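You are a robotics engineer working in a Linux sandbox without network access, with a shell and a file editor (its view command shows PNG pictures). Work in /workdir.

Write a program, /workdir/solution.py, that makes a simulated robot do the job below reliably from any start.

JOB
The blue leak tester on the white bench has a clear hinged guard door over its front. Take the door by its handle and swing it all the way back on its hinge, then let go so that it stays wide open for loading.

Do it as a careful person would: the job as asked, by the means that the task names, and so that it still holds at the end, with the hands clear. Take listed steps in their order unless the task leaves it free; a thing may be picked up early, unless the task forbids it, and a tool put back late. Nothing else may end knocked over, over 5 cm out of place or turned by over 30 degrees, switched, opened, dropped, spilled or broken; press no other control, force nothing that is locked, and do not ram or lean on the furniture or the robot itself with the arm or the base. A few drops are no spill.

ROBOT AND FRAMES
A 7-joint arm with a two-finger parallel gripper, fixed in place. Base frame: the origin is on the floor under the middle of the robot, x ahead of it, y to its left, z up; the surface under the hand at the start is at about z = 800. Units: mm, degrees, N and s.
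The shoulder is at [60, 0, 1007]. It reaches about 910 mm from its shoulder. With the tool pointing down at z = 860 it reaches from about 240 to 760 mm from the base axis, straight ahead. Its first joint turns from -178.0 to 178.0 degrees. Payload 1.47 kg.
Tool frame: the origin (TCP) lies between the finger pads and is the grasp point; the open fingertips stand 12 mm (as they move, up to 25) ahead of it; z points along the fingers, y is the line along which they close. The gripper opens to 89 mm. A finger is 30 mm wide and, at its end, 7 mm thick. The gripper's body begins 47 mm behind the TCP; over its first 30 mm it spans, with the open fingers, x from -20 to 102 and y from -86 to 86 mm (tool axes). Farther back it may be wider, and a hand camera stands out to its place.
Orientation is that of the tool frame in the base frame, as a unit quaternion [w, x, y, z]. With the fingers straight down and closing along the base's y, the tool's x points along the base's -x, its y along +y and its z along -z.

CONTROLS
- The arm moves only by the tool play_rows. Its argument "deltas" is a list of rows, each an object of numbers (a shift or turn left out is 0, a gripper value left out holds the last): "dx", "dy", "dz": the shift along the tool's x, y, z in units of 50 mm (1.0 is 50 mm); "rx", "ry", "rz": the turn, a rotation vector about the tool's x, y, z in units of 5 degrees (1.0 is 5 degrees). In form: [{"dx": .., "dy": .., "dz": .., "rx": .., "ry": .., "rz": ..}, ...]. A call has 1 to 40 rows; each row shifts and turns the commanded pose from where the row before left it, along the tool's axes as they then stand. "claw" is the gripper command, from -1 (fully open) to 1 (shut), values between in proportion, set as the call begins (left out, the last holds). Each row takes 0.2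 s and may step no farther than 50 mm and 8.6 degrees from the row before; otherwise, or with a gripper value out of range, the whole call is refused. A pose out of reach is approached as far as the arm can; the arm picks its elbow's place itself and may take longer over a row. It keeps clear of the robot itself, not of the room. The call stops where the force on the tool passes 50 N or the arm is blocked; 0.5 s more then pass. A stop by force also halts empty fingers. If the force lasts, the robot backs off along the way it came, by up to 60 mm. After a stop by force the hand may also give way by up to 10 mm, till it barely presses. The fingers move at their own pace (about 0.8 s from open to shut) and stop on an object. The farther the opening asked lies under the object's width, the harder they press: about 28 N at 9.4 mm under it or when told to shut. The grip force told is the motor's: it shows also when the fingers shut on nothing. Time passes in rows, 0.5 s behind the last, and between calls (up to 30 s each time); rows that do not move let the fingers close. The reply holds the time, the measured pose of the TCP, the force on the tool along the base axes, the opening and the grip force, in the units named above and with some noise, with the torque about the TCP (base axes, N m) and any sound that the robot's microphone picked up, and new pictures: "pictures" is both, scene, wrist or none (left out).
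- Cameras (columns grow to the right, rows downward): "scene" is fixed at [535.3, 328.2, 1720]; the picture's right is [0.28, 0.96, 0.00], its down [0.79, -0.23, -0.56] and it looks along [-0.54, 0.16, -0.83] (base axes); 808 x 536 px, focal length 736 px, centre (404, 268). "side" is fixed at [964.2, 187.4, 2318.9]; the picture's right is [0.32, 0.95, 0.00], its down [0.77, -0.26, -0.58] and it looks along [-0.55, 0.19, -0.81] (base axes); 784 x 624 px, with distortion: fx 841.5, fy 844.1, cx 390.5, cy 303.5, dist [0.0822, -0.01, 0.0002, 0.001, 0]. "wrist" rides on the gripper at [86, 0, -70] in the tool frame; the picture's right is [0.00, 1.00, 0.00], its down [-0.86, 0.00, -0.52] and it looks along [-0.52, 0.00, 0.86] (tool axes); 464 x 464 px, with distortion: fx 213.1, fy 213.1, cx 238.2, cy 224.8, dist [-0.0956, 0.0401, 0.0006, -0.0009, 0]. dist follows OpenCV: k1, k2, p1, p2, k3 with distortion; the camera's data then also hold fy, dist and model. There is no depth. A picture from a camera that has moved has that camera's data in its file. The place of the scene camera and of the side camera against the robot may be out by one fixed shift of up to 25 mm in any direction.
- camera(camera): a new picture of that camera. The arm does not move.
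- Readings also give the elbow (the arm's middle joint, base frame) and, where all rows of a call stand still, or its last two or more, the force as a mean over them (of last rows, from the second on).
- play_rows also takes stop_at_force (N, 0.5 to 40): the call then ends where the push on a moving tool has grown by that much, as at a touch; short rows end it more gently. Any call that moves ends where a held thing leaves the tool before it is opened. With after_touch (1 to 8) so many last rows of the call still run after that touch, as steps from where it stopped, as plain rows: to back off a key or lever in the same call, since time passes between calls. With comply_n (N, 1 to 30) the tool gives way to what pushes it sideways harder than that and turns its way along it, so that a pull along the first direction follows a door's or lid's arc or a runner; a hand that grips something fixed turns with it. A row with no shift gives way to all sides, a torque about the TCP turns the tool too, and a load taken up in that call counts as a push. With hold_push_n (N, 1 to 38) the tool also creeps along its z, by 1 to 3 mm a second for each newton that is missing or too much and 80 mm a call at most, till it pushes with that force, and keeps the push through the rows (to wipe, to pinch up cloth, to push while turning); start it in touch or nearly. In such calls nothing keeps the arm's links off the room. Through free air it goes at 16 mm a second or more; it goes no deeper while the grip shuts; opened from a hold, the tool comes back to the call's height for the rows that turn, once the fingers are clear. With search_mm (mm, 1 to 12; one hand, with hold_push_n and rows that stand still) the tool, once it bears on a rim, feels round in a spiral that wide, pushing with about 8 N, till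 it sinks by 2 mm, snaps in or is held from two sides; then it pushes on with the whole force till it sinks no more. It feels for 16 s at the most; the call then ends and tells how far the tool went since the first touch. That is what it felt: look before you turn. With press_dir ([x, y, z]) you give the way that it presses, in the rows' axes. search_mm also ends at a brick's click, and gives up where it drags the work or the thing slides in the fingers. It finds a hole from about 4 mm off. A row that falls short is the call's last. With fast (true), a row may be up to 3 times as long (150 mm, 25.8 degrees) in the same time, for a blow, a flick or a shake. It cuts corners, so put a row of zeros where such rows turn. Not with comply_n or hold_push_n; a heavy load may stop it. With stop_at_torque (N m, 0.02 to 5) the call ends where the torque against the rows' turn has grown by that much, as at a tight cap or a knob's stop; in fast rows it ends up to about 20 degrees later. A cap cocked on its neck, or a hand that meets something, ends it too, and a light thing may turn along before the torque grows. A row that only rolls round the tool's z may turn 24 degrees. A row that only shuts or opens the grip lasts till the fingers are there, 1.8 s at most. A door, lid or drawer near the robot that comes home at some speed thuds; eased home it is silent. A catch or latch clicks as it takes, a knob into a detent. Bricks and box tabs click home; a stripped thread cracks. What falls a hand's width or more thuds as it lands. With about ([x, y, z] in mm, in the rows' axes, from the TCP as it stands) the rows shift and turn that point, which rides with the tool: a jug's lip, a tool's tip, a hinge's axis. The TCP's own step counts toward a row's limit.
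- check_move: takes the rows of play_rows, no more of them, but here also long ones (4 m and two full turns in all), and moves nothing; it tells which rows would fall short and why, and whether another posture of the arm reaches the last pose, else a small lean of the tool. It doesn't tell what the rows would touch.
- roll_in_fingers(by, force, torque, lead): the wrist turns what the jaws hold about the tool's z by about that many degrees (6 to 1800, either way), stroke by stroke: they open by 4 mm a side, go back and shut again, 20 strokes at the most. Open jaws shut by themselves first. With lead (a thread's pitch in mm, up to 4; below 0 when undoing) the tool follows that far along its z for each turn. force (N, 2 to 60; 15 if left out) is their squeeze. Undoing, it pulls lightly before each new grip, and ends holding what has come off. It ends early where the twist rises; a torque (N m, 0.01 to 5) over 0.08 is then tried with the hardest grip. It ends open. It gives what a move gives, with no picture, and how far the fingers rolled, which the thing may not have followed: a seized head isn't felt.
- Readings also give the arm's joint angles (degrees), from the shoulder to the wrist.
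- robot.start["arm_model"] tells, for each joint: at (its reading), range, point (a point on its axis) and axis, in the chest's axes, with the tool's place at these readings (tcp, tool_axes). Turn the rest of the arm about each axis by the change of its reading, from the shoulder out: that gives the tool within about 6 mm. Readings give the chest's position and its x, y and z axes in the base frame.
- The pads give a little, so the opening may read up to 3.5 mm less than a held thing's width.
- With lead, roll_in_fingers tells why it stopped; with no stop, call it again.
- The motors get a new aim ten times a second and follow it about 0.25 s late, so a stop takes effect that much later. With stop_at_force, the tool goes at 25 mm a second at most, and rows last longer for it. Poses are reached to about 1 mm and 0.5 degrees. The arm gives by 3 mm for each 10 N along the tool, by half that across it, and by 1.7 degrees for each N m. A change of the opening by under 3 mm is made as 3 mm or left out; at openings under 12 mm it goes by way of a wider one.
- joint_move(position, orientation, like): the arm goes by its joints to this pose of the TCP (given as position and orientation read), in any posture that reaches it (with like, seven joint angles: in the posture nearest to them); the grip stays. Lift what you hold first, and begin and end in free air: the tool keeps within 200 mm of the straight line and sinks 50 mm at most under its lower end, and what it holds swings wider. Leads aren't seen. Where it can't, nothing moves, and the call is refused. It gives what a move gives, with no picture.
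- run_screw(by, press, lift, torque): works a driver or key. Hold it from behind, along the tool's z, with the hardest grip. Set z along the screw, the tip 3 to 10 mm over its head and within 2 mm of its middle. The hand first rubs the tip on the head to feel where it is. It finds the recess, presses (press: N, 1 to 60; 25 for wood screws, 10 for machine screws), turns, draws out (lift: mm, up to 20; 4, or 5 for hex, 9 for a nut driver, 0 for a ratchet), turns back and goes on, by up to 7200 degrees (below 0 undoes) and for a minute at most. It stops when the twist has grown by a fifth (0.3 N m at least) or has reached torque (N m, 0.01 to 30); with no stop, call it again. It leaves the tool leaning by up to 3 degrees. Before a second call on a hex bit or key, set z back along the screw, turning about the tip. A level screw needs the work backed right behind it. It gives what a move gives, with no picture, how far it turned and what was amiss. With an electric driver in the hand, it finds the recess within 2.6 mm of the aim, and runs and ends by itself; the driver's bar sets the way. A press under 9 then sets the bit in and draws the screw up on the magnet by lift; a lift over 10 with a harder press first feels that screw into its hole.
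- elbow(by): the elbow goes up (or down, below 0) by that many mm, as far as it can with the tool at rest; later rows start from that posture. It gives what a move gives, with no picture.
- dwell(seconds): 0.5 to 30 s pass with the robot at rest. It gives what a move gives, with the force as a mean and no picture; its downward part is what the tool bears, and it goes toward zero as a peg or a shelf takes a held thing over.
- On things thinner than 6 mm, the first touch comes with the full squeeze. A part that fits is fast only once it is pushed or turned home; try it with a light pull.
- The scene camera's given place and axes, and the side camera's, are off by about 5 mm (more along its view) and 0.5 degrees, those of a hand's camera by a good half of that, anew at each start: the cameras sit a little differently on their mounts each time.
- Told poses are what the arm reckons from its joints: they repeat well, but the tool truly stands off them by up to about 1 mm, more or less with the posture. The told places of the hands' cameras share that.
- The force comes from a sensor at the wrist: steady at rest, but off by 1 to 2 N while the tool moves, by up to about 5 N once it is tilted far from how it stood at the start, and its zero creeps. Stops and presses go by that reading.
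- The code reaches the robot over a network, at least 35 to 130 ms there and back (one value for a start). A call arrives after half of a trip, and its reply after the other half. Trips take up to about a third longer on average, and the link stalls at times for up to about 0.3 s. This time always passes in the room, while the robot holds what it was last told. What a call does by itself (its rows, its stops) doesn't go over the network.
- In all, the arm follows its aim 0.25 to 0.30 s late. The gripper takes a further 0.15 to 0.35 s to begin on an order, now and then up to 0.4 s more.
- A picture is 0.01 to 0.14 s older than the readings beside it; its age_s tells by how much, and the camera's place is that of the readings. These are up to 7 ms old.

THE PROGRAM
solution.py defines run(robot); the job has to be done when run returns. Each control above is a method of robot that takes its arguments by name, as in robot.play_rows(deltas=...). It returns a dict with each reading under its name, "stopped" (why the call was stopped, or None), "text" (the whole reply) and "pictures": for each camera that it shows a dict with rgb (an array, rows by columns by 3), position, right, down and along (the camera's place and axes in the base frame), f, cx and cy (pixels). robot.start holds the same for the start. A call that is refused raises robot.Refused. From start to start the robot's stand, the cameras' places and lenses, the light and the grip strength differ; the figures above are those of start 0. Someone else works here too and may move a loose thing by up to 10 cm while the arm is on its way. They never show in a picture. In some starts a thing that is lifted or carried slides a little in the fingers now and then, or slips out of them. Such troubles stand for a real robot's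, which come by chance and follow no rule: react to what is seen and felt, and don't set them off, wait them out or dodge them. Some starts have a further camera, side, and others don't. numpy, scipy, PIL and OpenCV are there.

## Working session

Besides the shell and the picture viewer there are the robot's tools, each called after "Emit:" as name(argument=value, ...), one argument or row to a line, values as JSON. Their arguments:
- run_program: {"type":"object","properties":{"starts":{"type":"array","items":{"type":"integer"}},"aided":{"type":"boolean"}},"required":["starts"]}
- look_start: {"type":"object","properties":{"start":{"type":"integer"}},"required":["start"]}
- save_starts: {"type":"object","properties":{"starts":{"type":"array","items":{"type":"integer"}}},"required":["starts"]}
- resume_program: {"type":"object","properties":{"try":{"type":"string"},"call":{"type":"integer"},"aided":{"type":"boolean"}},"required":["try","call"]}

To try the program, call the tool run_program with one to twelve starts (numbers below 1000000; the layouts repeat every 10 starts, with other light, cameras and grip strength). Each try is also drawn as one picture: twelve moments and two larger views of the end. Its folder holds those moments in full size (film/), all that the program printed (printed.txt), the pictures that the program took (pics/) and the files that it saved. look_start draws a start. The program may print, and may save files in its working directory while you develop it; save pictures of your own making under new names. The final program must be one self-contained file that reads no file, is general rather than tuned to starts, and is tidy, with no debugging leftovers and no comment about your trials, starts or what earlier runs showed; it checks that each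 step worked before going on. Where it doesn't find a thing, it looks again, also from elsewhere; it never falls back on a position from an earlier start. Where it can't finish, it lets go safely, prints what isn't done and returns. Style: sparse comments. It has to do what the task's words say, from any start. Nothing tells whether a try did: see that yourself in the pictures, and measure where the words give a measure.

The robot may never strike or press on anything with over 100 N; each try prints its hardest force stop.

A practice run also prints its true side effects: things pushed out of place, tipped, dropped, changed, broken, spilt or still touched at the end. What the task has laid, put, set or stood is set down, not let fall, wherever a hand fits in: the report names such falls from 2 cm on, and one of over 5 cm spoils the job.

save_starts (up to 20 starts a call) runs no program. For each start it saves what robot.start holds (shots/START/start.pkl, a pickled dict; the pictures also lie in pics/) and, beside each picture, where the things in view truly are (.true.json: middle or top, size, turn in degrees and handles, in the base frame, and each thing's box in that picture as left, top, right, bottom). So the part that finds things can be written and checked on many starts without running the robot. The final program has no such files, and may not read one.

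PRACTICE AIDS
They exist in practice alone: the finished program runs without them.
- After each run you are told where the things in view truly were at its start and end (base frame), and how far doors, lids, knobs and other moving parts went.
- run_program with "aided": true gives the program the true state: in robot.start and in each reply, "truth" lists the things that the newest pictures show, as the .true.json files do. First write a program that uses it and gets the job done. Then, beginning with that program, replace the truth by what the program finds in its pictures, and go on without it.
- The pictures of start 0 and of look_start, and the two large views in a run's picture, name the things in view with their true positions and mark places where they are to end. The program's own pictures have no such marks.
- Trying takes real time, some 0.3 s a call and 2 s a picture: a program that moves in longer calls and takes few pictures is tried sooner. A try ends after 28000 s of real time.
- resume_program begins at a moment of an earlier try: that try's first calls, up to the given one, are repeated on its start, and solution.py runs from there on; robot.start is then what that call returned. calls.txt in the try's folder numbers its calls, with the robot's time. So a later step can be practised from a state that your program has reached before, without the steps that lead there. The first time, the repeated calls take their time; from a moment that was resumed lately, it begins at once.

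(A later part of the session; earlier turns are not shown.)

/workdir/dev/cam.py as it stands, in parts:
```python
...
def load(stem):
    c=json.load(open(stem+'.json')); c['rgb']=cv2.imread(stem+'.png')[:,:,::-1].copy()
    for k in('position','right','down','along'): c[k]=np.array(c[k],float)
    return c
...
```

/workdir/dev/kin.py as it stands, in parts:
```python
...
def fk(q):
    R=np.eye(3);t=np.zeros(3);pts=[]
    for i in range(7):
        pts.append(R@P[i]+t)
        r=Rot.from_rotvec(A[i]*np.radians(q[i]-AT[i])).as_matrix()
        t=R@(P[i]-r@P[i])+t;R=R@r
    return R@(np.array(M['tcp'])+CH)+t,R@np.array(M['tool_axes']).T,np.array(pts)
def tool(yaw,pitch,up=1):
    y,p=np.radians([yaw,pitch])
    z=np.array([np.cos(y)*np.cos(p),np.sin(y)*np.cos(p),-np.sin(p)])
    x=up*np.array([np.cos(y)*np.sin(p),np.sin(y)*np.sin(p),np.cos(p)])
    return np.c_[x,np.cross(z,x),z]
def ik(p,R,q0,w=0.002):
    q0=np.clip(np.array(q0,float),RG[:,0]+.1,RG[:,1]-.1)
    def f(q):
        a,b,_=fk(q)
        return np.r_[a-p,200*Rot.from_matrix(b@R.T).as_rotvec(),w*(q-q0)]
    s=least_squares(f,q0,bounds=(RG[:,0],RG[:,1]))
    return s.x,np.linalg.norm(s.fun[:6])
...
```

View /workdir/runs/003_start0/film.png

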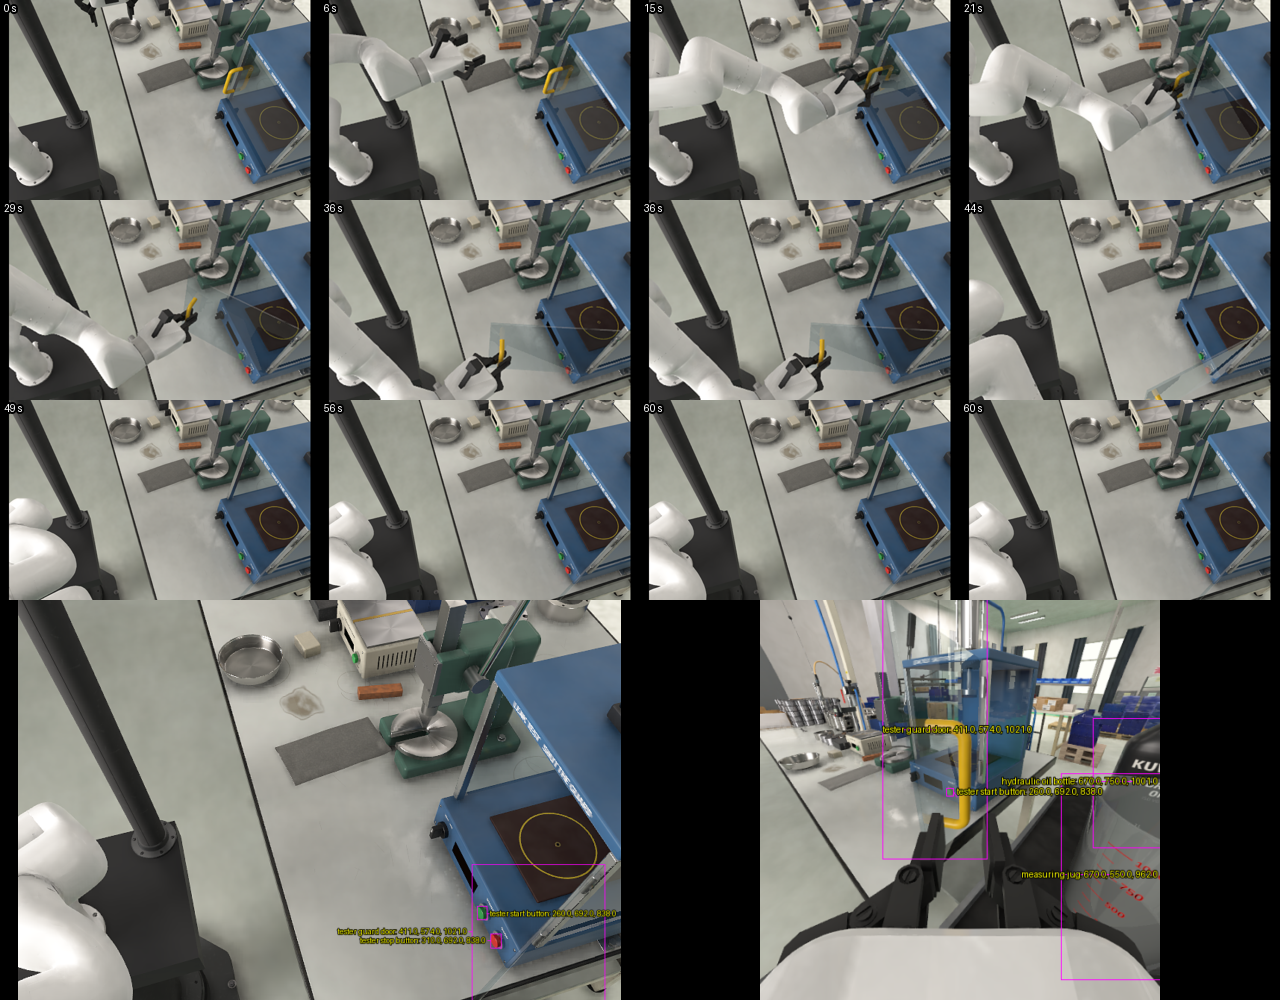

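View /workdir/viz/w.png

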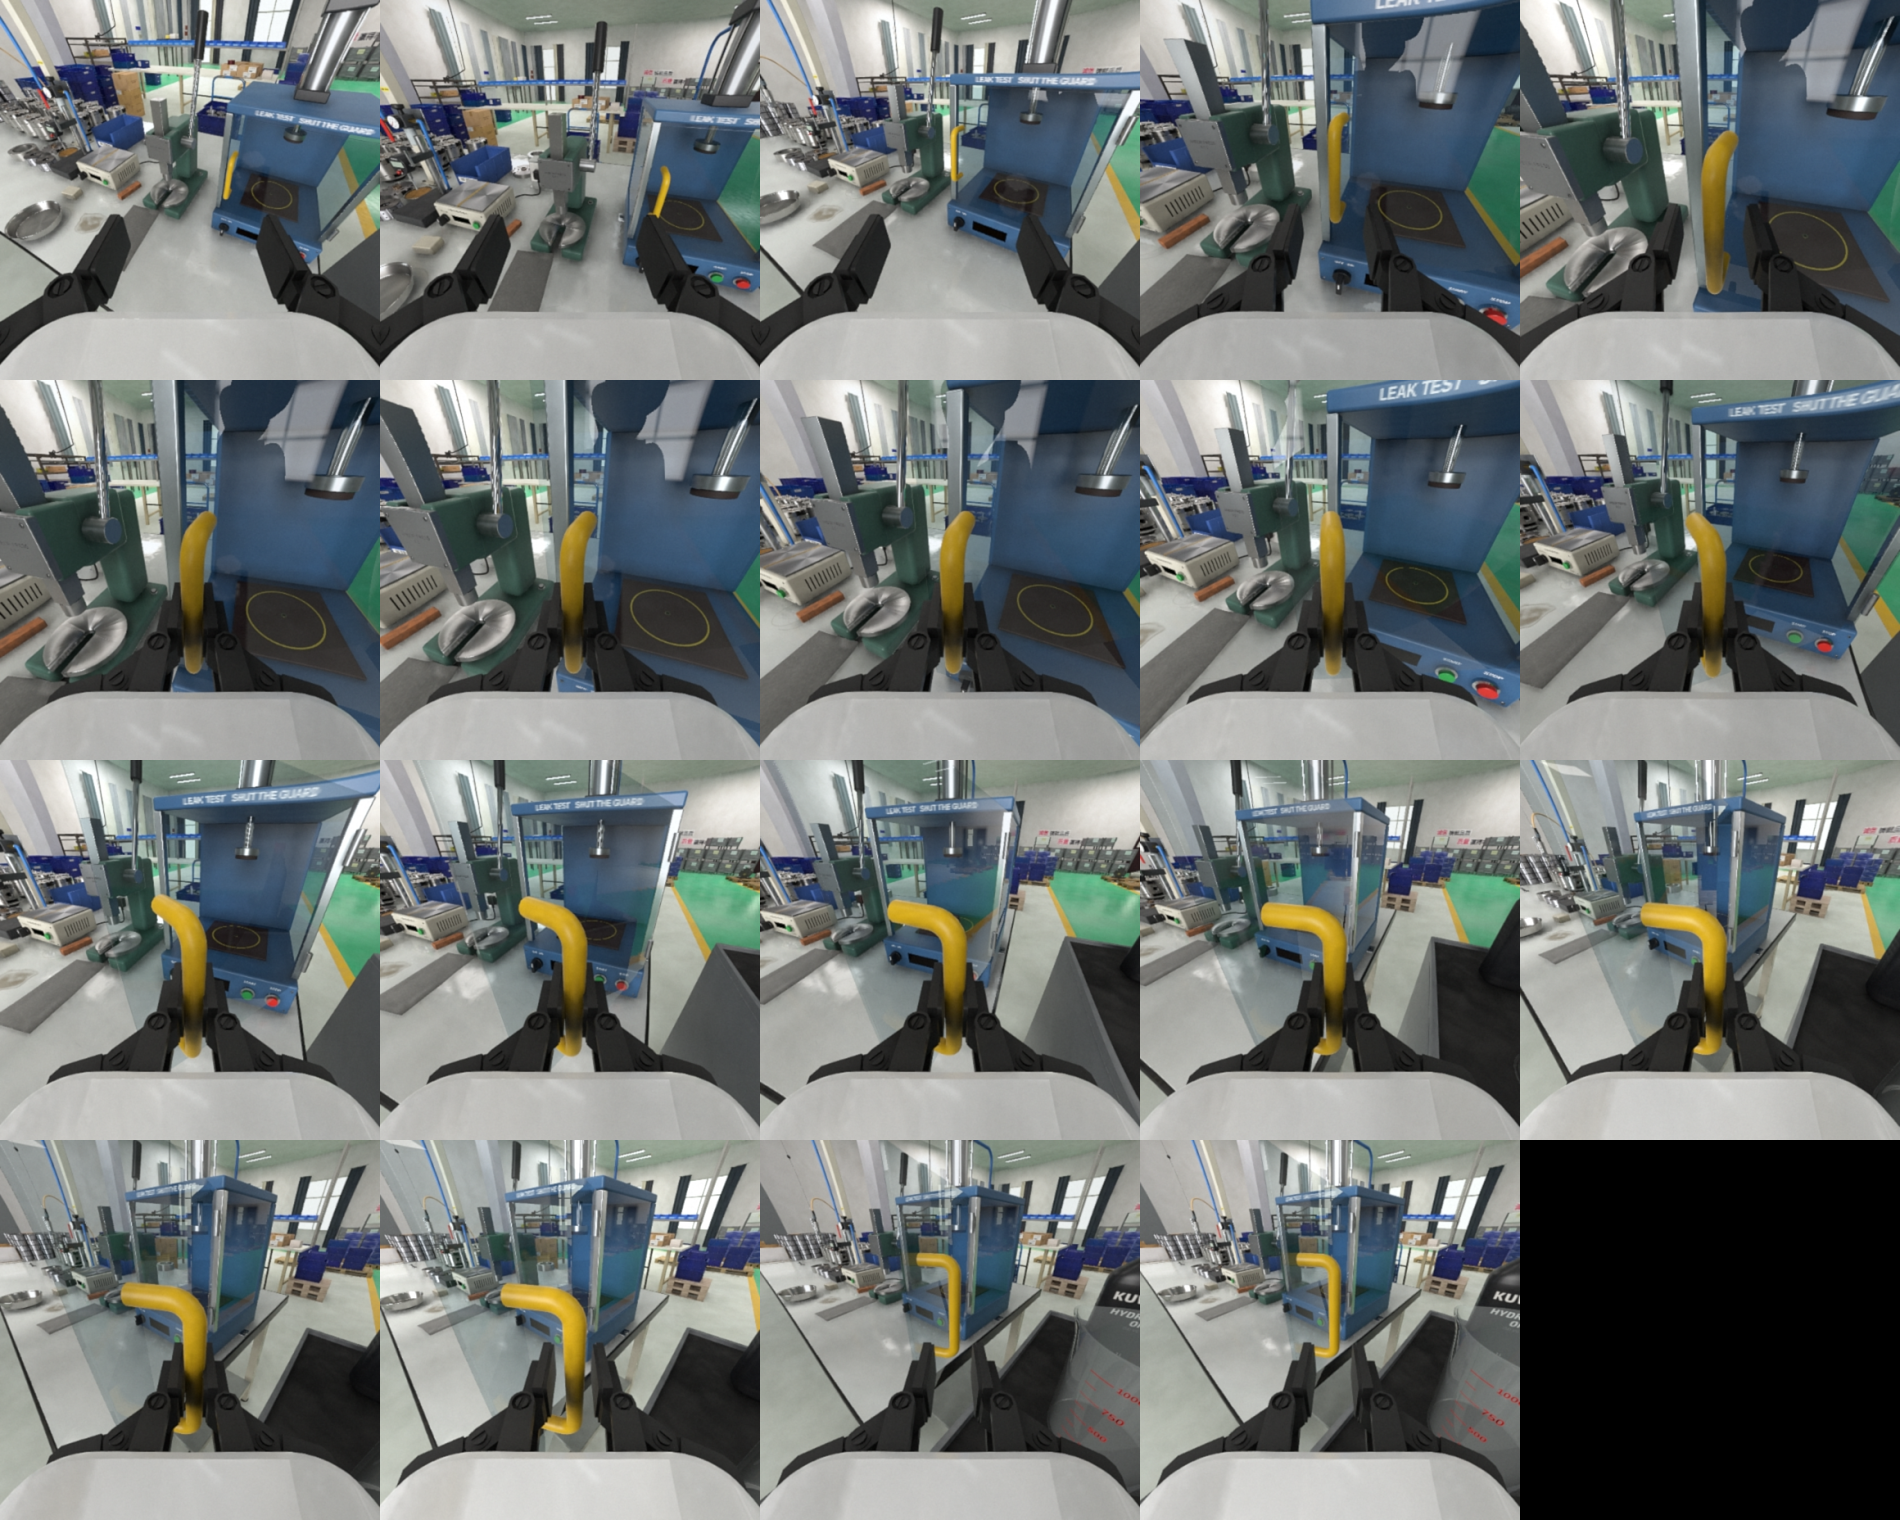

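```bash
cd /workdir; cp solution.py dev/aided_v1.py; cat > solution.py <<'E'
"""Swing the leak tester's guard door fully open by its handle and leave it there.

The handle is found by fitting its shape to the yellow in the pictures. The hand grips the
upright bar from the front and swivels round it as the door turns, which keeps the far end
of the swing within reach.
"""
from collections import namedtuple

import cv2
import numpy as np
from scipy.optimize import least_squares
from scipy.spatial.transform import Rotation

# The door's build in mm. Handle frame: origin mid-bar, x into the door, y to the left, z up.
BAR_RADIUS = 6.0
LEG_HEIGHT = 55.0
LEG_LENGTH = 35.0
BEND_RADIUS = 12.0
HINGE = np.array([34.0, -263.0, 0.0])
TRAVEL = 115.0

SHOULDER = np.array([60.0, 0.0, 1007.0])
UP = np.array([0.0, 0.0, 1.0])

Handle = namedtuple("Handle", "place heading score")


def turn(degrees):
    return Rotation.from_euler("z", degrees, degrees=True).as_matrix()


def bearing(vector):
    return float(np.degrees(np.arctan2(vector[1], vector[0])))


def wrap(degrees):
    return (degrees + 180.0) % 360.0 - 180.0


def centre_line():
    bend = np.linspace(0, np.pi / 2, 10, endpoint=False)
    corner = LEG_HEIGHT - BEND_RADIUS
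    upper = np.array([(0, 0, z) for z in np.arange(1, corner, 2)]
                     + [(BEND_RADIUS * (1 - np.cos(a)), 0, corner + BEND_RADIUS * np.sin(a)) for a in bend]
                     + [(x, 0, LEG_HEIGHT) for x in np.linspace(BEND_RADIUS, LEG_LENGTH, 12)])
    return np.vstack([upper, upper * [1, 1, -1]])


CENTRE_LINE = centre_line()


class View:
    """The yellow pixels of one picture, as rays from its camera."""

    def __init__(self, picture):
        self.picture = picture
        self.origin = np.array(picture["position"], float)
        self.pixel = 1.0 / picture["f"]
        r, g, b = np.moveaxis(np.asarray(picture["rgb"], np.float32), 2, 0)
        chroma = r - b
        mask = (chroma > 0.5 * r) & (chroma > 35) & (g - b > 0.56 * chroma) & (g - b < 1.05 * chroma)
        mask = cv2.morphologyEx(mask.astype(np.uint8), cv2.MORPH_OPEN, np.ones((2, 2), np.uint8), anchor=(0, 0)) if 0 else mask.astype(np.uint8)
        _, labels, stats, _ = cv2.connectedComponentsWithStats(mask)
        rows, cols = np.nonzero((labels > 0) & (stats[labels, cv2.CC_STAT_AREA] >= 25))
        self.rays = self.rays_through(cols, rows)
        self.blob = labels[rows, cols]
        self.rim = cv2.erode(mask, cv2.getStructuringElement(cv2.MORPH_CROSS, (3, 3)))[rows, cols] == 0

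    def rays_through(self, cols, rows):
        p = self.picture
        if len(cols) == 0:
            return np.zeros((0, 3))
        lens = np.array([[p["f"], 0, p["cx"]], [0, p.get("fy", p["f"]), p["cy"]], [0, 0, 1]], float)
        pixels = np.c_[cols, rows].astype(float).reshape(-1, 1, 2)
        flat = cv2.undistortPoints(pixels, lens, np.array(p.get("dist", np.zeros(5)), float))[:, 0]
        rays = np.c_[flat, np.ones(len(flat))] @ np.array([p["right"], p["down"], p["along"]], float)
        return rays / np.linalg.norm(rays, axis=1, keepdims=True)

    def gaps(self, rays, place, heading):
        """Distance from each ray to each point of the handle's centre line."""
        points = CENTRE_LINE @ turn(heading).T + place - self.origin
        return np.sqrt(np.maximum((points ** 2).sum(1) - (rays @ points.T) ** 2, 0))

    def near(self, rays, place):
        towards = place - self.origin
        return rays[rays @ towards > np.sqrt(max(towards @ towards - 110.0 ** 2, 0))]

    def match(self, place, heading):
        """1 where yellow covers the whole handle and nothing beside it."""
        gaps = self.gaps(self.near(self.rays, place), place, heading)
        if len(gaps) == 0:
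            return 0.0
        off = gaps.min(1)
        covered = np.mean(gaps.min(0) < 0.5 * BAR_RADIUS)
        return covered * np.sum(off < BAR_RADIUS + 1.5) / max(np.sum(off < 30), 1)

    def guesses(self):
        """Rough handle poses that would explain each yellow patch."""
        for label in np.unique(self.blob):
            rays = self.rays[self.blob == label]
            middle = rays.mean(0) / np.linalg.norm(rays.mean(0))
            rays = rays[::len(rays) // 150 + 1]
            tried = []
            for heading in range(0, 360, 30):
                places = [self.origin + d * middle - turn(heading) @ CENTRE_LINE.mean(0)
                          for d in np.geomspace(130, 2400, 45)]
                for place in filter(in_workspace, places):
                    gaps = self.gaps(rays, place, heading)
                    misfit = np.maximum(gaps.min(1) - BAR_RADIUS, 0).mean() + gaps.min(0).mean()
                    tried.append((misfit, heading, place))
            best = {}
            for misfit, heading, place in sorted(tried, key=lambda t: t[0]):
                if misfit < 12 and len(best) < 4:
                    best.setdefault(heading, place)
            yield from ((place, heading) for heading, place in best.items())


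def in_workspace(place):
    return 300 < np.hypot(*(place - SHOULDER)[:2]) < 900 and 850 < place[2] < 1250


def fit_handle(views, place, heading):
    """Refine a handle pose so that its outline lies on the rim of the yellow in all views."""
    x = np.r_[place, heading]
    for window, scale in ((25.0, 3.0), (11.0, 0.7)):
        rims = []
        for view in views:
            rays = view.near(view.rays[view.rim], x[:3])
            rays = rays[view.gaps(rays, x[:3], x[3]).min(1) < window]
            inset = 0.8 * view.pixel * np.linalg.norm(x[:3] - view.origin)
            rims.append((view, rays[::len(rays) // 300 + 1], BAR_RADIUS - inset))
        if sum(len(rays) for _, rays, _ in rims) < 20:
            return Handle(x[:3], x[3], 0.0)
        x = least_squares(
            lambda y: np.concatenate([v.gaps(rays, y[:3], y[3]).min(1) - radius for v, rays, radius in rims]),
            x, loss="cauchy", f_scale=scale, max_nfev=30).x
    return Handle(x[:3], x[3], float(np.mean([v.match(x[:3], x[3]) for v in views])))


def find_handle(views, least=0.65):
    """The handle pose that best explains all the views, or None."""
    fits = [fit_handle(views, *fit_handle([view], *guess)[:2]) for view in views for guess in view.guesses()]
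    fits = [f for f in fits if f.score >= least and in_workspace(f.place)]
    return max(fits, key=lambda f: f.score, default=None)
E
cat > dev/e1.py <<'E'
import sys,pickle,json,time;sys.path.insert(0,'/workdir')
from solution import *
np.set_printoptions(precision=0,suppress=True)
for i in map(int,sys.argv[1:]):
    s=pickle.load(open(f'/workdir/shots/{i}/start.pkl','rb'))
    t=[x for x in json.load(open(f'/workdir/shots/{i}/pics/000_scene.true.json'))['things'] if 'door' in x['name']][0]
    h=np.array(t['handles'][0]);o=f'{i} '
    for c,p in s['pictures'].items():
        t0=time.time();v=View(p)
        fits=[fit_handle([v],*g) for g in v.guesses()]
        fits=[f for f in fits if in_workspace(f.place)]
        good=max([f for f in fits if np.linalg.norm(f.place-h)<120],key=lambda f:f.score,default=None)
        bad=max([f for f in fits if np.linalg.norm(f.place-h)>=120],key=lambda f:f.score,default=None)
        o+=f'| {c[:2]} '+(f'{good.place-h} {wrap(good.heading):.0f} {good.score:.2f}' if good else '-')+' bad '+(f'{bad.score:.2f}' if bad else '-')+f' {time.time()-t0:.1f}s '
    print(o)
E
python3 dev/e1.py $(seq 0 19)
cat > dev/e2.py <<'E'
import sys,glob,time;sys.path.insert(0,'/workdir')
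from solution import *
from cam import load
np.set_printoptions(precision=1,suppress=True)
V=[View(load(f[:-4])) for f in sorted(glob.glob('/workdir/runs/003_start0/pics/*wrist.png'))]
for i,v in enumerate(V): print(i,find_handle([v],0))
for s in ([1,2],[1,3],[2,3],[1,3,4],[1,2,3,4],[3,4],[17,18]): print(s,find_handle([V[i] for i in s],0))
E
python3 dev/e2.py
```

```text
0 | sc [ 2. -6. 18.] 90 0.97 bad 0.66 0.1s | wr [-1. -7.  1.] 90 0.94 bad - 0.2s | si - bad - 0.1s 
1 | sc [-12.   9.  16.] 90 1.00 bad - 0.2s | wr - bad 0.43 0.2s | si - bad 0.59 0.2s 
2 | sc [ 3.  5. 15.] 90 0.97 bad 0.61 0.2s | wr - bad - 0.1s | si [-3.  5. 12.] 89 0.93 bad 0.43 0.3s 
3 | sc [-3. -3. 20.] 90 0.93 bad 0.58 0.2s | wr - bad - 0.1s | si [-0.  1. 14.] 91 1.00 bad 0.42 0.2s 
4 | sc [-11.   3.  24.] 90 0.98 bad 0.69 0.2s | wr - bad - 0.1s | si [-1. -6. 21.] 89 0.90 bad - 0.3s 
5 | sc [ -1. -11.  14.] 90 0.99 bad 0.02 0.3s | wr - bad - 0.1s | si [ -3. -12.  20.] 90 0.99 bad - 0.1s 
6 | sc [ 0.  1. 13.] 89 1.00 bad - 0.2s | wr - bad - 0.1s | si [-3. -7. 11.] 88 1.00 bad - 0.2s 
7 | sc [ 6.  7. 24.] 95 0.87 bad - 0.2s | wr - bad - 0.1s | si [-3.  1. 17.] 91 1.00 bad - 0.1s 
8 | sc [-3. -3. 12.] 90 0.94 bad 0.37 0.4s | wr - bad - 0.1s | si [-14.  -0.  10.] 90 1.00 bad - 0.1s 
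9 | sc [-13.  -0.  25.] 91 1.00 bad - 0.1s | wr - bad 0.45 0.2s | si [  1. -10.   8.] 90 1.00 bad - 0.2s 
10 | sc [ 1. -2. 16.] 92 1.00 bad 0.55 0.2s | wr - bad - 0.1s | si [14. -4. 25.] 86 1.00 bad - 0.1s 
11 | sc [ 1. -2.  6.] 89 0.81 bad - 0.2s | wr - bad - 0.1s | si [ 3. -4.  3.] 93 1.00 bad - 0.2s 
12 | sc [5. 7. 7.] 90 1.00 bad - 0.2s | wr - bad - 0.1s | si [ 2. -3. 20.] 89 0.92 bad - 0.3s 
13 | sc [2. 3. 5.] 89 1.00 bad - 0.2s | wr - bad - 0.1s | si [-8. -5. 12.] 92 0.96 bad - 0.2s 
14 | sc [ 5. -4. 15.] 92 1.00 bad 0.15 0.2s | wr [-53. -76.  60.] 116 0.51 bad 0.05 0.2s | si [ 5.  7. 14.] 93 1.00 bad 0.08 0.2s 
15 | sc [-15.  -2.  11.] 91 1.00 bad - 0.1s | wr - bad - 0.1s | si [-4.  6. 21.] 91 0.96 bad 0.36 0.2s 
16 | sc [ 3. -9. 22.] 90 0.92 bad 0.69 0.2s | wr [-26. -58.  24.] 66 0.44 bad 0.05 0.2s | si [-12.  -1.  15.] 90 1.00 bad - 0.1s 
17 | sc [-10.   3.   9.] 90 0.94 bad 0.16 0.3s | wr - bad - 0.1s | si [ 1.  2. 11.] 91 0.96 bad - 0.2s 
18 | sc [ 3.  5. 36.] 87 1.00 bad - 0.1s | wr - bad - 0.1s | si - bad 0.51 0.3s 
19 | sc [-12.   2.   7.] 91 0.94 bad - 0.1s | wr - bad - 0.0s | si [-8. -6.  6.] 89 1.00 bad 0.68 0.1s 
0 Handle(place=array([  84. ,  673.9, 1026.3]), heading=np.float64(89.73957812775629), score=0.9389221556886228)
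1 Handle(place=array([  82.1,  683. , 1021.8]), heading=np.float64(91.3266175070807), score=1.0)
2 Handle(place=array([  63.2,  616.3, 1050.3]), heading=np.float64(83.64031383069174), score=0.5330977986566758)
3 Handle(place=array([  82.2,  682.1, 1024. ]), heading=np.float64(93.52900471151516), score=1.0)
4 Handle(place=array([  82.1,  684.5, 1023.4]), heading=np.float64(91.4200236548576), score=1.0)
5 Handle(place=array([  76. ,  712.9, 1042.1]), heading=np.float64(283.1372758533013), score=0.6303396345585441)
6 Handle(place=array([  82.5,  684.2, 1023.5]), heading=np.float64(91.24024485079684), score=0.8488372093023255)
7 Handle(place=array([  84.6,  670.4, 1023.8]), heading=np.float64(94.04927471273658), score=0.8488372093023255)
8 Handle(place=array([  91. ,  639.2, 1023.2]), heading=np.float64(457.81798206237056), score=0.8372093023255814)
9 Handle(place=array([ 120.8,  575.4, 1022.7]), heading=np.float64(114.06858061940278), score=0.8194249345334096)
10 Handle(place=array([ 155.3,  543.5, 1049.1]), heading=np.float64(293.1924330015197), score=0.5453878891244401)
11 Handle(place=array([ 223.7,  480.1, 1028. ]), heading=np.float64(171.8158504934292), score=0.8023255813953488)
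12 Handle(place=array([ 294.5,  408.6, 1036.5]), heading=np.float64(361.243637602141), score=0.02652788028202189)
13 Handle(place=array([ 354.2,  450.5, 1024.1]), heading=np.float64(172.78683320739154), score=0.8404611409262572)
14 Handle(place=array([ 438.8,  409.7, 1035.8]), heading=np.float64(375.11482678786757), score=0.019129061573529192)
15 Handle(place=array([ 468.3,  479.5, 1024.2]), heading=np.float64(197.5316647502441), score=0.8604651162790697)
16 Handle(place=array([ 487.3,  490.5, 1024.3]), heading=np.float64(202.93485901219287), score=0.8372093023255814)
17 Handle(place=array([ 503.6,  458.4, 1061.5]), heading=np.float64(324.4106368292228), score=0.22093023255813954)
18 Handle(place=array([ 487.5,  489.9, 1024.7]), heading=np.float64(200.90017513589592), score=0.9767441860465116)
19 Handle(place=array([ 502.9,  470.6, 1028.3]), heading=np.float64(183.73506955296548), score=0.7467208497626138)
[1, 2] Handle(place=array([  82.8,  679. , 1024.5]), heading=np.float64(90.26060420997655), score=0.8435959156734092)
[1, 3] Handle(place=array([  82.7,  681. , 1024.4]), heading=np.float64(92.54819442980249), score=1.0)
[2, 3] Handle(place=array([  83.1,  680.5, 1024.9]), heading=np.float64(92.42993117277291), score=0.856252669177311)
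[1, 3, 4] Handle(place=array([  82.9,  681.3, 1024.2]), heading=np.float64(92.45238685374733), score=1.0)
[1, 2, 3, 4] Handle(place=array([  83. ,  680.7, 1024.6]), heading=np.float64(92.28970771048999), score=0.9252533291920643)
[3, 4] Handle(place=array([  82.9,  681.1, 1024.4]), heading=np.float64(92.55485430177768), score=1.0)
[17, 18] Handle(place=array([ 487.4,  490.5, 1024.6]), heading=np.float64(204.40363859944554), score=0.9593023255813953)
```

```bash
cd /workdir/dev; cat > t3.py <<'E'
from kin import *
import json
np.set_printoptions(precision=0,suppress=True,linewidth=170)
for i in range(20):
    s=pickle.load(open(f'../shots/{i}/start.pkl','rb'))
    h=np.array([x for x in json.load(open(f'../shots/{i}/pics/000_scene.true.json'))['things'] if 'door' in x['name']][0]['handles'][0])
    az=np.degrees(np.arctan2(h[1],h[0]-60));q0=np.array(s['joint angles'])
    a=np.radians(az-22);p=np.array([60+420*np.cos(a),420*np.sin(a),1240])
    q,e=ik(p,tool(az+28,20),[az-30,-20,0,130,90,60,-110])
    path=np.array([fk(q0+(q-q0)*t)[0] for t in np.linspace(0,1,30)])
    line=np.linspace(path[0],path[-1],30)
    print(i,q0,q,round(e,1),'dev',np.linalg.norm(path-line,axis=1).max().round(),'gap y',(h[1]-path[:,1].max()).round(),'zmin',path[:,2].min().round())
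E
python3 t3.py | cut -c1-170
```

```text
0 [111.  -7.   1.  84.   0. 103. -68.] [ 47. -30.  -8. 126.  67.  74. -91.] 0.0 dev 53.0 gap y 268.0 zmin 1199.0
1 [161.  -6. -35.  82.  -3. 103. -55.] [ 51. -30.  -8. 126.  67.  74. -91.] 0.0 dev 48.0 gap y 318.0 zmin 1197.0
2 [  54.   -6.    0.   89.    0.   97. -125.] [ 51. -30.  -8. 126.  67.  74. -91.] 0.0 dev 42.0 gap y 234.0 zmin 1172.0
3 [  61.   -3.    1.   82.    0.  102. -119.] [ 51. -30.  -8. 126.  67.  74. -91.] 0.0 dev 42.0 gap y 281.0 zmin 1192.0
4 [  46.  -21.   -1.   91.   -0.  110. -135.] [ 47. -30.  -8. 126.  67.  74. -91.] 0.0 dev 47.0 gap y 298.0 zmin 1216.0
5 [  45.  -17.   -0.   87.   -0.  110. -136.] [ 51. -30.  -8. 126.  67.  74. -91.] 0.0 dev 45.0 gap y 336.0 zmin 1219.0
6 [  53.   -7.    0.   90.    0.   97. -126.] [ 51. -30.  -8. 126.  67.  74. -91.] 0.0 dev 42.0 gap y 235.0 zmin 1170.0
7 [  67.  -14.    0.  100.    0.   94. -113.] [ 51. -30.  -8. 126.  67.  74. -91.] 0.0 dev 46.0 gap y 284.0 zmin 1153.0
8 [  46.  -15.   -1.   86.   -0.  110. -135.] [ 47. -30.  -8. 126.  67.  74. -91.] 0.0 dev 46.0 gap y 298.0 zmin 1219.0
9 [ 96.  -4.  12.  74.   1. 109. -72.] [ 51. -30.  -8. 126.  67.  74. -91.] 0.0 dev 54.0 gap y 315.0 zmin 1220.0
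10 [  59.   -4.    0.   84.    0.  101. -120.] [ 47. -30.  -8. 126.  67.  74. -91.] 0.0 dev 42.0 gap y 290.0 zmin 1188.0
11 [ 80.  -8.   1.  81.   0. 107. -99.] [ 51. -30.  -8. 126.  67.  74. -91.] 0.0 dev 48.0 gap y 328.0 zmin 1213.0
12 [  40.   -9.   -0.   89.   -0.  100. -140.] [ 51. -30.  -8. 126.  67.  74. -91.] 0.0 dev 43.0 gap y 236.0 zmin 1185.0
13 [  27.   -7.    6.   86.    1.  102. -147.] [ 51. -30.  -8. 126.  67.  74. -91.] 0.0 dev 46.0 gap y 286.0 zmin 1191.0
14 [101.  -8.   0.  82.   0. 105. -79.] [ 47. -30.  -8. 126.  67.  74. -91.] 0.0 dev 50.0 gap y 273.0 zmin 1207.0
15 [132. -20. -22.  86.  -8. 113. -72.] [ 51. -30.  -8. 126.  67.  74. -91.] 0.0 dev 74.0 gap y 334.0 zmin 1227.0
16 [ 96. -12.   0.  94.   0.  98. -84.] [ 51. -30.  -8. 126.  67.  74. -91.] 0.0 dev 48.0 gap y 224.0 zmin 1175.0
17 [  69.    4.    1.   81.   -0.   95. -110.] [ 51. -30.  -8. 126.  67.  74. -91.] 0.0 dev 34.0 gap y 229.0 zmin 1157.0
18 [  67.  -20.    1.   95.    0.  105. -112.] [ 47. -30.  -8. 126.  67.  74. -91.] 0.0 dev 54.0 gap y 296.0 zmin 1198.0
19 [100. -19.  -2.  87.  -1. 112. -82.] [ 51. -30.  -8. 126.  67.  74. -91.] 0.0 dev 66.0 gap y 332.0 zmin 1224.0
```

```bash
cd /workdir; python3 - <<'E'
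s=open('solution.py').read()
s=s.replace("""        mask = cv2.morphologyEx(mask.astype(np.uint8), cv2.MORPH_OPEN, np.ones((2, 2), np.uint8), anchor=(0, 0)) if 0 else mask.astype(np.uint8)
""","""        mask = mask.astype(np.uint8)
""")
s+='''

def tool_axes(yaw, pitch=0.0):
    """Fingers pointing along yaw and tipped down by pitch, closing level, camera on top."""
    c, s = np.cos(np.radians(pitch)), np.sin(np.radians(pitch))
    return turn(yaw) @ np.array([[s, 0, c], [0, -1, 0], [c, 0, -s]])


def ahead(yaw):
    return turn(yaw)[:, 0]


class Unfinished(Exception):
    pass


class Hand:
    def __init__(self, robot):
        self.robot = robot
        self.state = robot.start
        self.tare = np.zeros(3)

    @property
    def place(self):
        return np.array(self.state["position"], float)

    @property
    def axes(self):
        return Rotation.from_quat(np.roll(self.state["orientation"], -1)).as_matrix()

    @property
    def yaw(self):
        return bearing(self.axes[:, 2])

    @property
    def load(self):
        return np.array(self.state.get("mean force", self.state["force"]), float) - self.tare

    @property
    def holds_bar(self):
        return abs(self.state["gripper_width"] - 2 * BAR_RADIUS) < 4.5 and self.state["grasp_force"] > 5

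    def follow(self, poses, step=30.0, **options):
        """Move through the poses; False if the move was stopped."""
        place, axes, rows = self.place, self.axes, []
        for goal, goal_axes in poses:
            twist = Rotation.from_matrix(axes.T @ goal_axes).as_rotvec(degrees=True)
            count = int(np.ceil(max(np.linalg.norm(goal - place) / step, np.linalg.norm(twist) / 6, 1)))
            for _ in range(count):
                row = np.r_[axes.T @ (goal - place) / count / 50, twist / count / 5]
                rows.append(dict(zip(("dx", "dy", "dz", "rx", "ry", "rz"), row.tolist())))
                axes = axes @ Rotation.from_rotvec(twist / count, degrees=True).as_matrix()
            place = goal
        rows += [{}, {}]
        for first in range(0, len(rows), 40):
            self.state = self.robot.play_rows(deltas=rows[first:first + 40], **options)
            if self.state["stopped"]:
                return False
        return True

    def go(self, place, axes=None, **options):
        """Move straight to a pose; False if the hand did not get there."""
        free = self.follow([(place, self.axes if axes is None else axes)], **options)
        return free and np.linalg.norm(self.place - place) < 4

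    def take_posture(self, place, axes):
        """Elbow up and wrist bent to the left, a posture that lasts through the whole swing."""
        like = [bearing(place - SHOULDER) - 15, -25, -10, 130, 85, 65, -110]
        orientation = np.roll(Rotation.from_matrix(axes).as_quat(), 1)
        try:
            self.state = self.robot.joint_move(position=place.tolist(), orientation=orientation.tolist(), like=like)
        except self.robot.Refused:
            return self.go(place, axes)
        return np.linalg.norm(self.place - place) < 10

    def set_opening(self, width):
        self.state = self.robot.play_rows(deltas=[{}] * 8, claw=1 - 2 * width / FULL_OPENING)

    def ease(self):
        """Give way to the load on the hand until little is left."""
        for _ in range(4):
            if np.linalg.norm(self.load) < 3:
                return
            self.follow([(self.place + self.axes @ (ARM_GIVE * (self.axes.T @ self.load)), self.axes)])

    def look(self):
        return View(self.robot.camera(camera="wrist")["pictures"]["wrist"])


class Door:
    def __init__(self, shut):
        self.shut = shut
        self.hinge = self.seen_hinge = shut.place + turn(shut.heading) @ HINGE
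        self.track = []

    def angle(self, place):
        return wrap(bearing(place - self.hinge) - bearing(self.shut.place - self.hinge))

    def is_on_arc(self, place):
        arm = place - self.hinge
        return abs(np.hypot(*arm[:2]) - np.linalg.norm(HINGE)) < 25 and abs(arm[2]) < 25

    def grip_yaw(self, angle):
        """The hand keeps one direction as long as the pane leaves the fingers room for it."""
        square = self.shut.heading + angle
        return square + np.clip(wrap(bearing(self.hinge - SHOULDER) + 42 - square), *SWIVEL)

    def note(self, place):
        """Correct the hinge by a place that the gripped handle has passed."""
        self.track.append(place[:2])

        def misfit(hinge):
            radii = np.linalg.norm(np.array(self.track) - hinge, axis=1)
            return np.r_[(radii - radii.mean()) / 1.5, (hinge - self.seen_hinge[:2]) / 6]

        self.hinge = np.r_[least_squares(misfit, self.hinge[:2]).x, self.hinge[2]]


def survey(hand, towards):
    """Look for the handle from above the door's sweep, first in the given direction."""
    if hand.place[2] < SURVEY_HEIGHT - 100:
        hand.go(np.r_[hand.place[:2], SURVEY_HEIGHT], stop_at_force=10)
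    for offset in (0, -30, 25, -55):
        direction = towards + offset
        spots = [np.r_[(SHOULDER + 420 * ahead(direction - side))[:2], SURVEY_HEIGHT] for side in (24, 8)]
        axes = tool_axes(direction + 26, 20)
        if not hand.take_posture(spots[0], axes):
            continue
        views = [hand.look()]
        hand.go(spots[1], axes)
        views.append(hand.look())
        handle = find_handle(views)
        if handle:
            return handle, views
    raise Unfinished("the door's handle was not found")


def first_bearing(hand):
    """Where to look first: towards the handle as the start's pictures show it."""
    fits = [find_handle([View(picture)], 0.75) for picture in hand.state["pictures"].values()]
    best = max(filter(None, fits), key=lambda f: f.score, default=None)
    return bearing((best.place if best else hand.place) - SHOULDER)


def look_closer(hand, handle, views, yaw, distance, rise):
    """Add a view from in front of the handle and fit again."""
    goal = handle.place - distance * ahead(yaw) + rise * UP
    if not hand.go(goal, tool_axes(yaw)):
        raise Unfinished("the hand could not get in front of the handle")
    views = views + [hand.look()]
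    return fit_handle(views, handle.place, handle.heading), views


def grip(hand, handle, yaw):
    """Slide the open fingers round the bar and shut them; True if the bar is held."""
    axes = tool_axes(yaw)
    hand.set_opening(GRIP_OPENING)
    if not hand.go(handle.place - STANDOFF * ahead(yaw), axes):
        return False
    hand.tare += hand.load
    if not hand.go(handle.place, axes, step=5, stop_at_force=6):
        return False
    hand.set_opening(0)
    if hand.holds_bar:
        hand.ease()
    return hand.holds_bar


def swing(hand, door):
    """Carry the handle round the hinge until the door stops. False if the grip is lost first."""
    door.track = []
    stalled_at, force = None, 12
    for _ in range(40):
        door.note(hand.place)
        place, axes, angle = hand.place, hand.axes, door.angle(hand.place)
        to_go = TRAVEL - 6 - angle
        if to_go < -18:
            return True
        if to_go < 1:
            turns = np.arange(1, 26) * 0.4
        elif angle < 3:
            turns = np.arange(1, 13) * 0.5
        else:
            turns = np.linspace(0, min(to_go, 12), 13)[1:]
        arc = [(door.hinge + turn(t) @ (place - door.hinge),
                turn(door.grip_yaw(angle + t) - door.grip_yaw(angle)) @ axes) for t in turns]
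        free = hand.follow(arc, stop_at_force=7 if to_go < 1 else force)
        if not hand.holds_bar:
            return False
        if free and np.linalg.norm(hand.place - arc[-1][0]) > 10:
            raise Unfinished("the arm cannot follow the door any farther")
        hand.ease()
        if free:
            continue
        angle = door.angle(hand.place)
        if stalled_at is not None and angle - stalled_at < 1:
            if angle > TRAVEL - 10:
                return True
            if force > 25:
                raise Unfinished(f"the door is blocked at {angle:.0f} degrees")
            force += 9
        stalled_at = angle
    raise Unfinished("the door does not get to its stop")


def let_go(hand):
    """Open just enough to free the bar, and draw the fingers straight back."""
    hand.set_opening(RELEASE_OPENING)
    return hand.go(hand.place - STANDOFF * hand.axes[:, 2], step=5, stop_at_force=8)


def find_again(hand, door):
    views = [hand.look()]
    hand.go(hand.place + 50 * UP, stop_at_force=10)
    views.append(hand.look())
    handle = find_handle(views)
    if not (handle and door.is_on_arc(handle.place)):
        handle, _ = survey(hand, bearing(door.hinge - SHOULDER))
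    if not door.is_on_arc(handle.place):
        raise Unfinished("the door's handle was not found again")
    return handle


def open_door(hand):
    handle, views = survey(hand, first_bearing(hand))
    handle, views = look_closer(hand, handle, views, handle.heading + 40, 150, 40)
    handle, views = look_closer(hand, handle, views, handle.heading + SWIVEL[1], STANDOFF, 0)
    if handle.score < 0.65:
        raise Unfinished("the handle was not recognised from close by")
    door = Door(handle)
    for _ in range(5):
        at_stop = grip(hand, handle, door.grip_yaw(door.angle(handle.place))) and swing(hand, door)
        left_at = door.angle(hand.place)
        if not let_go(hand):
            raise Unfinished("the fingers caught on the way back")
        handle = find_again(hand, door)
        angle = door.angle(handle.place)
        if at_stop and angle > left_at - 2.5:
            hand.go(hand.place + 90 * ahead(hand.yaw + 140), stop_at_force=10)
            return angle
    raise Unfinished(f"the door stands at only {angle:.0f} degrees")


def run(robot):
    hand = Hand(robot)
    try:
        print(f"The guard door stands open at its stop, about {open_door(hand):.0f} degrees round.")
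    except (Unfinished, robot.Refused) as reason:
        if hand.state["gripper_width"] < RELEASE_OPENING - 5:
            let_go(hand)
        print(f"Not done, the guard door may not be fully open: {reason}.")
'''
s=s.replace("""UP = np.array([0.0, 0.0, 1.0])
""","""UP = np.array([0.0, 0.0, 1.0])
ARM_GIVE = np.array([0.15, 0.15, 0.3])  # mm per N along the tool's axes
FULL_OPENING, GRIP_OPENING, RELEASE_OPENING = 89.0, 34.0, 26.0
SWIVEL = (-75.0, 15.0)  # how far the fingers may point off square to the pane
STANDOFF = 85.0
SURVEY_HEIGHT = 1240.0
""")
open('dev/core.py','w').write(s)
E
cat > dev/shim.py <<'E'


_run = run
def run(robot):
    np.set_printoptions(precision=1, suppress=True, linewidth=200)
    class Log:
        Refused = robot.Refused
        start = robot.start
        def __getattr__(self, name):
            def call(**k):
                r = getattr(robot, name)(**k)
                if name != 'camera':
                    z = Rotation.from_quat(np.roll(r['orientation'], -1)).as_matrix()[:, 2]
                    print(name[:4], len(k.get('deltas', [])), r['clock'], r['position'], 'y%.1f' % bearing(z), 'F', np.array(r.get('mean force', r['force'])), 'w', r['gripper_width'], r['grasp_force'],
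                          np.round(r['joint angles']).astype(int), (r['stopped'] or '')[:60], [l[:90] for l in r['text'].split('\n') if 'reach' in l or 'sound' in l or 'heard' in l] or '')
                return r
            return call
    global fit_handle, find_handle
    _find, _note, _init = find_handle, Door.note, Door.__init__
    def find_handle(*a):
        h = _find(*a); print('FIND', len(a[0]), h); return h
    def note(self, p):
        _note(self, p); print('   hinge', self.hinge, 'angle %.1f' % self.angle(p))
    def init(self, h):
        _init(self, h); print('DOOR', h, self.hinge)
    Door.note, Door.__init__ = note, init
    _run(Log())
E
cat dev/core.py dev/shim.py > solution.py; python3 -c "import solution"
```

```text
(no output)
```

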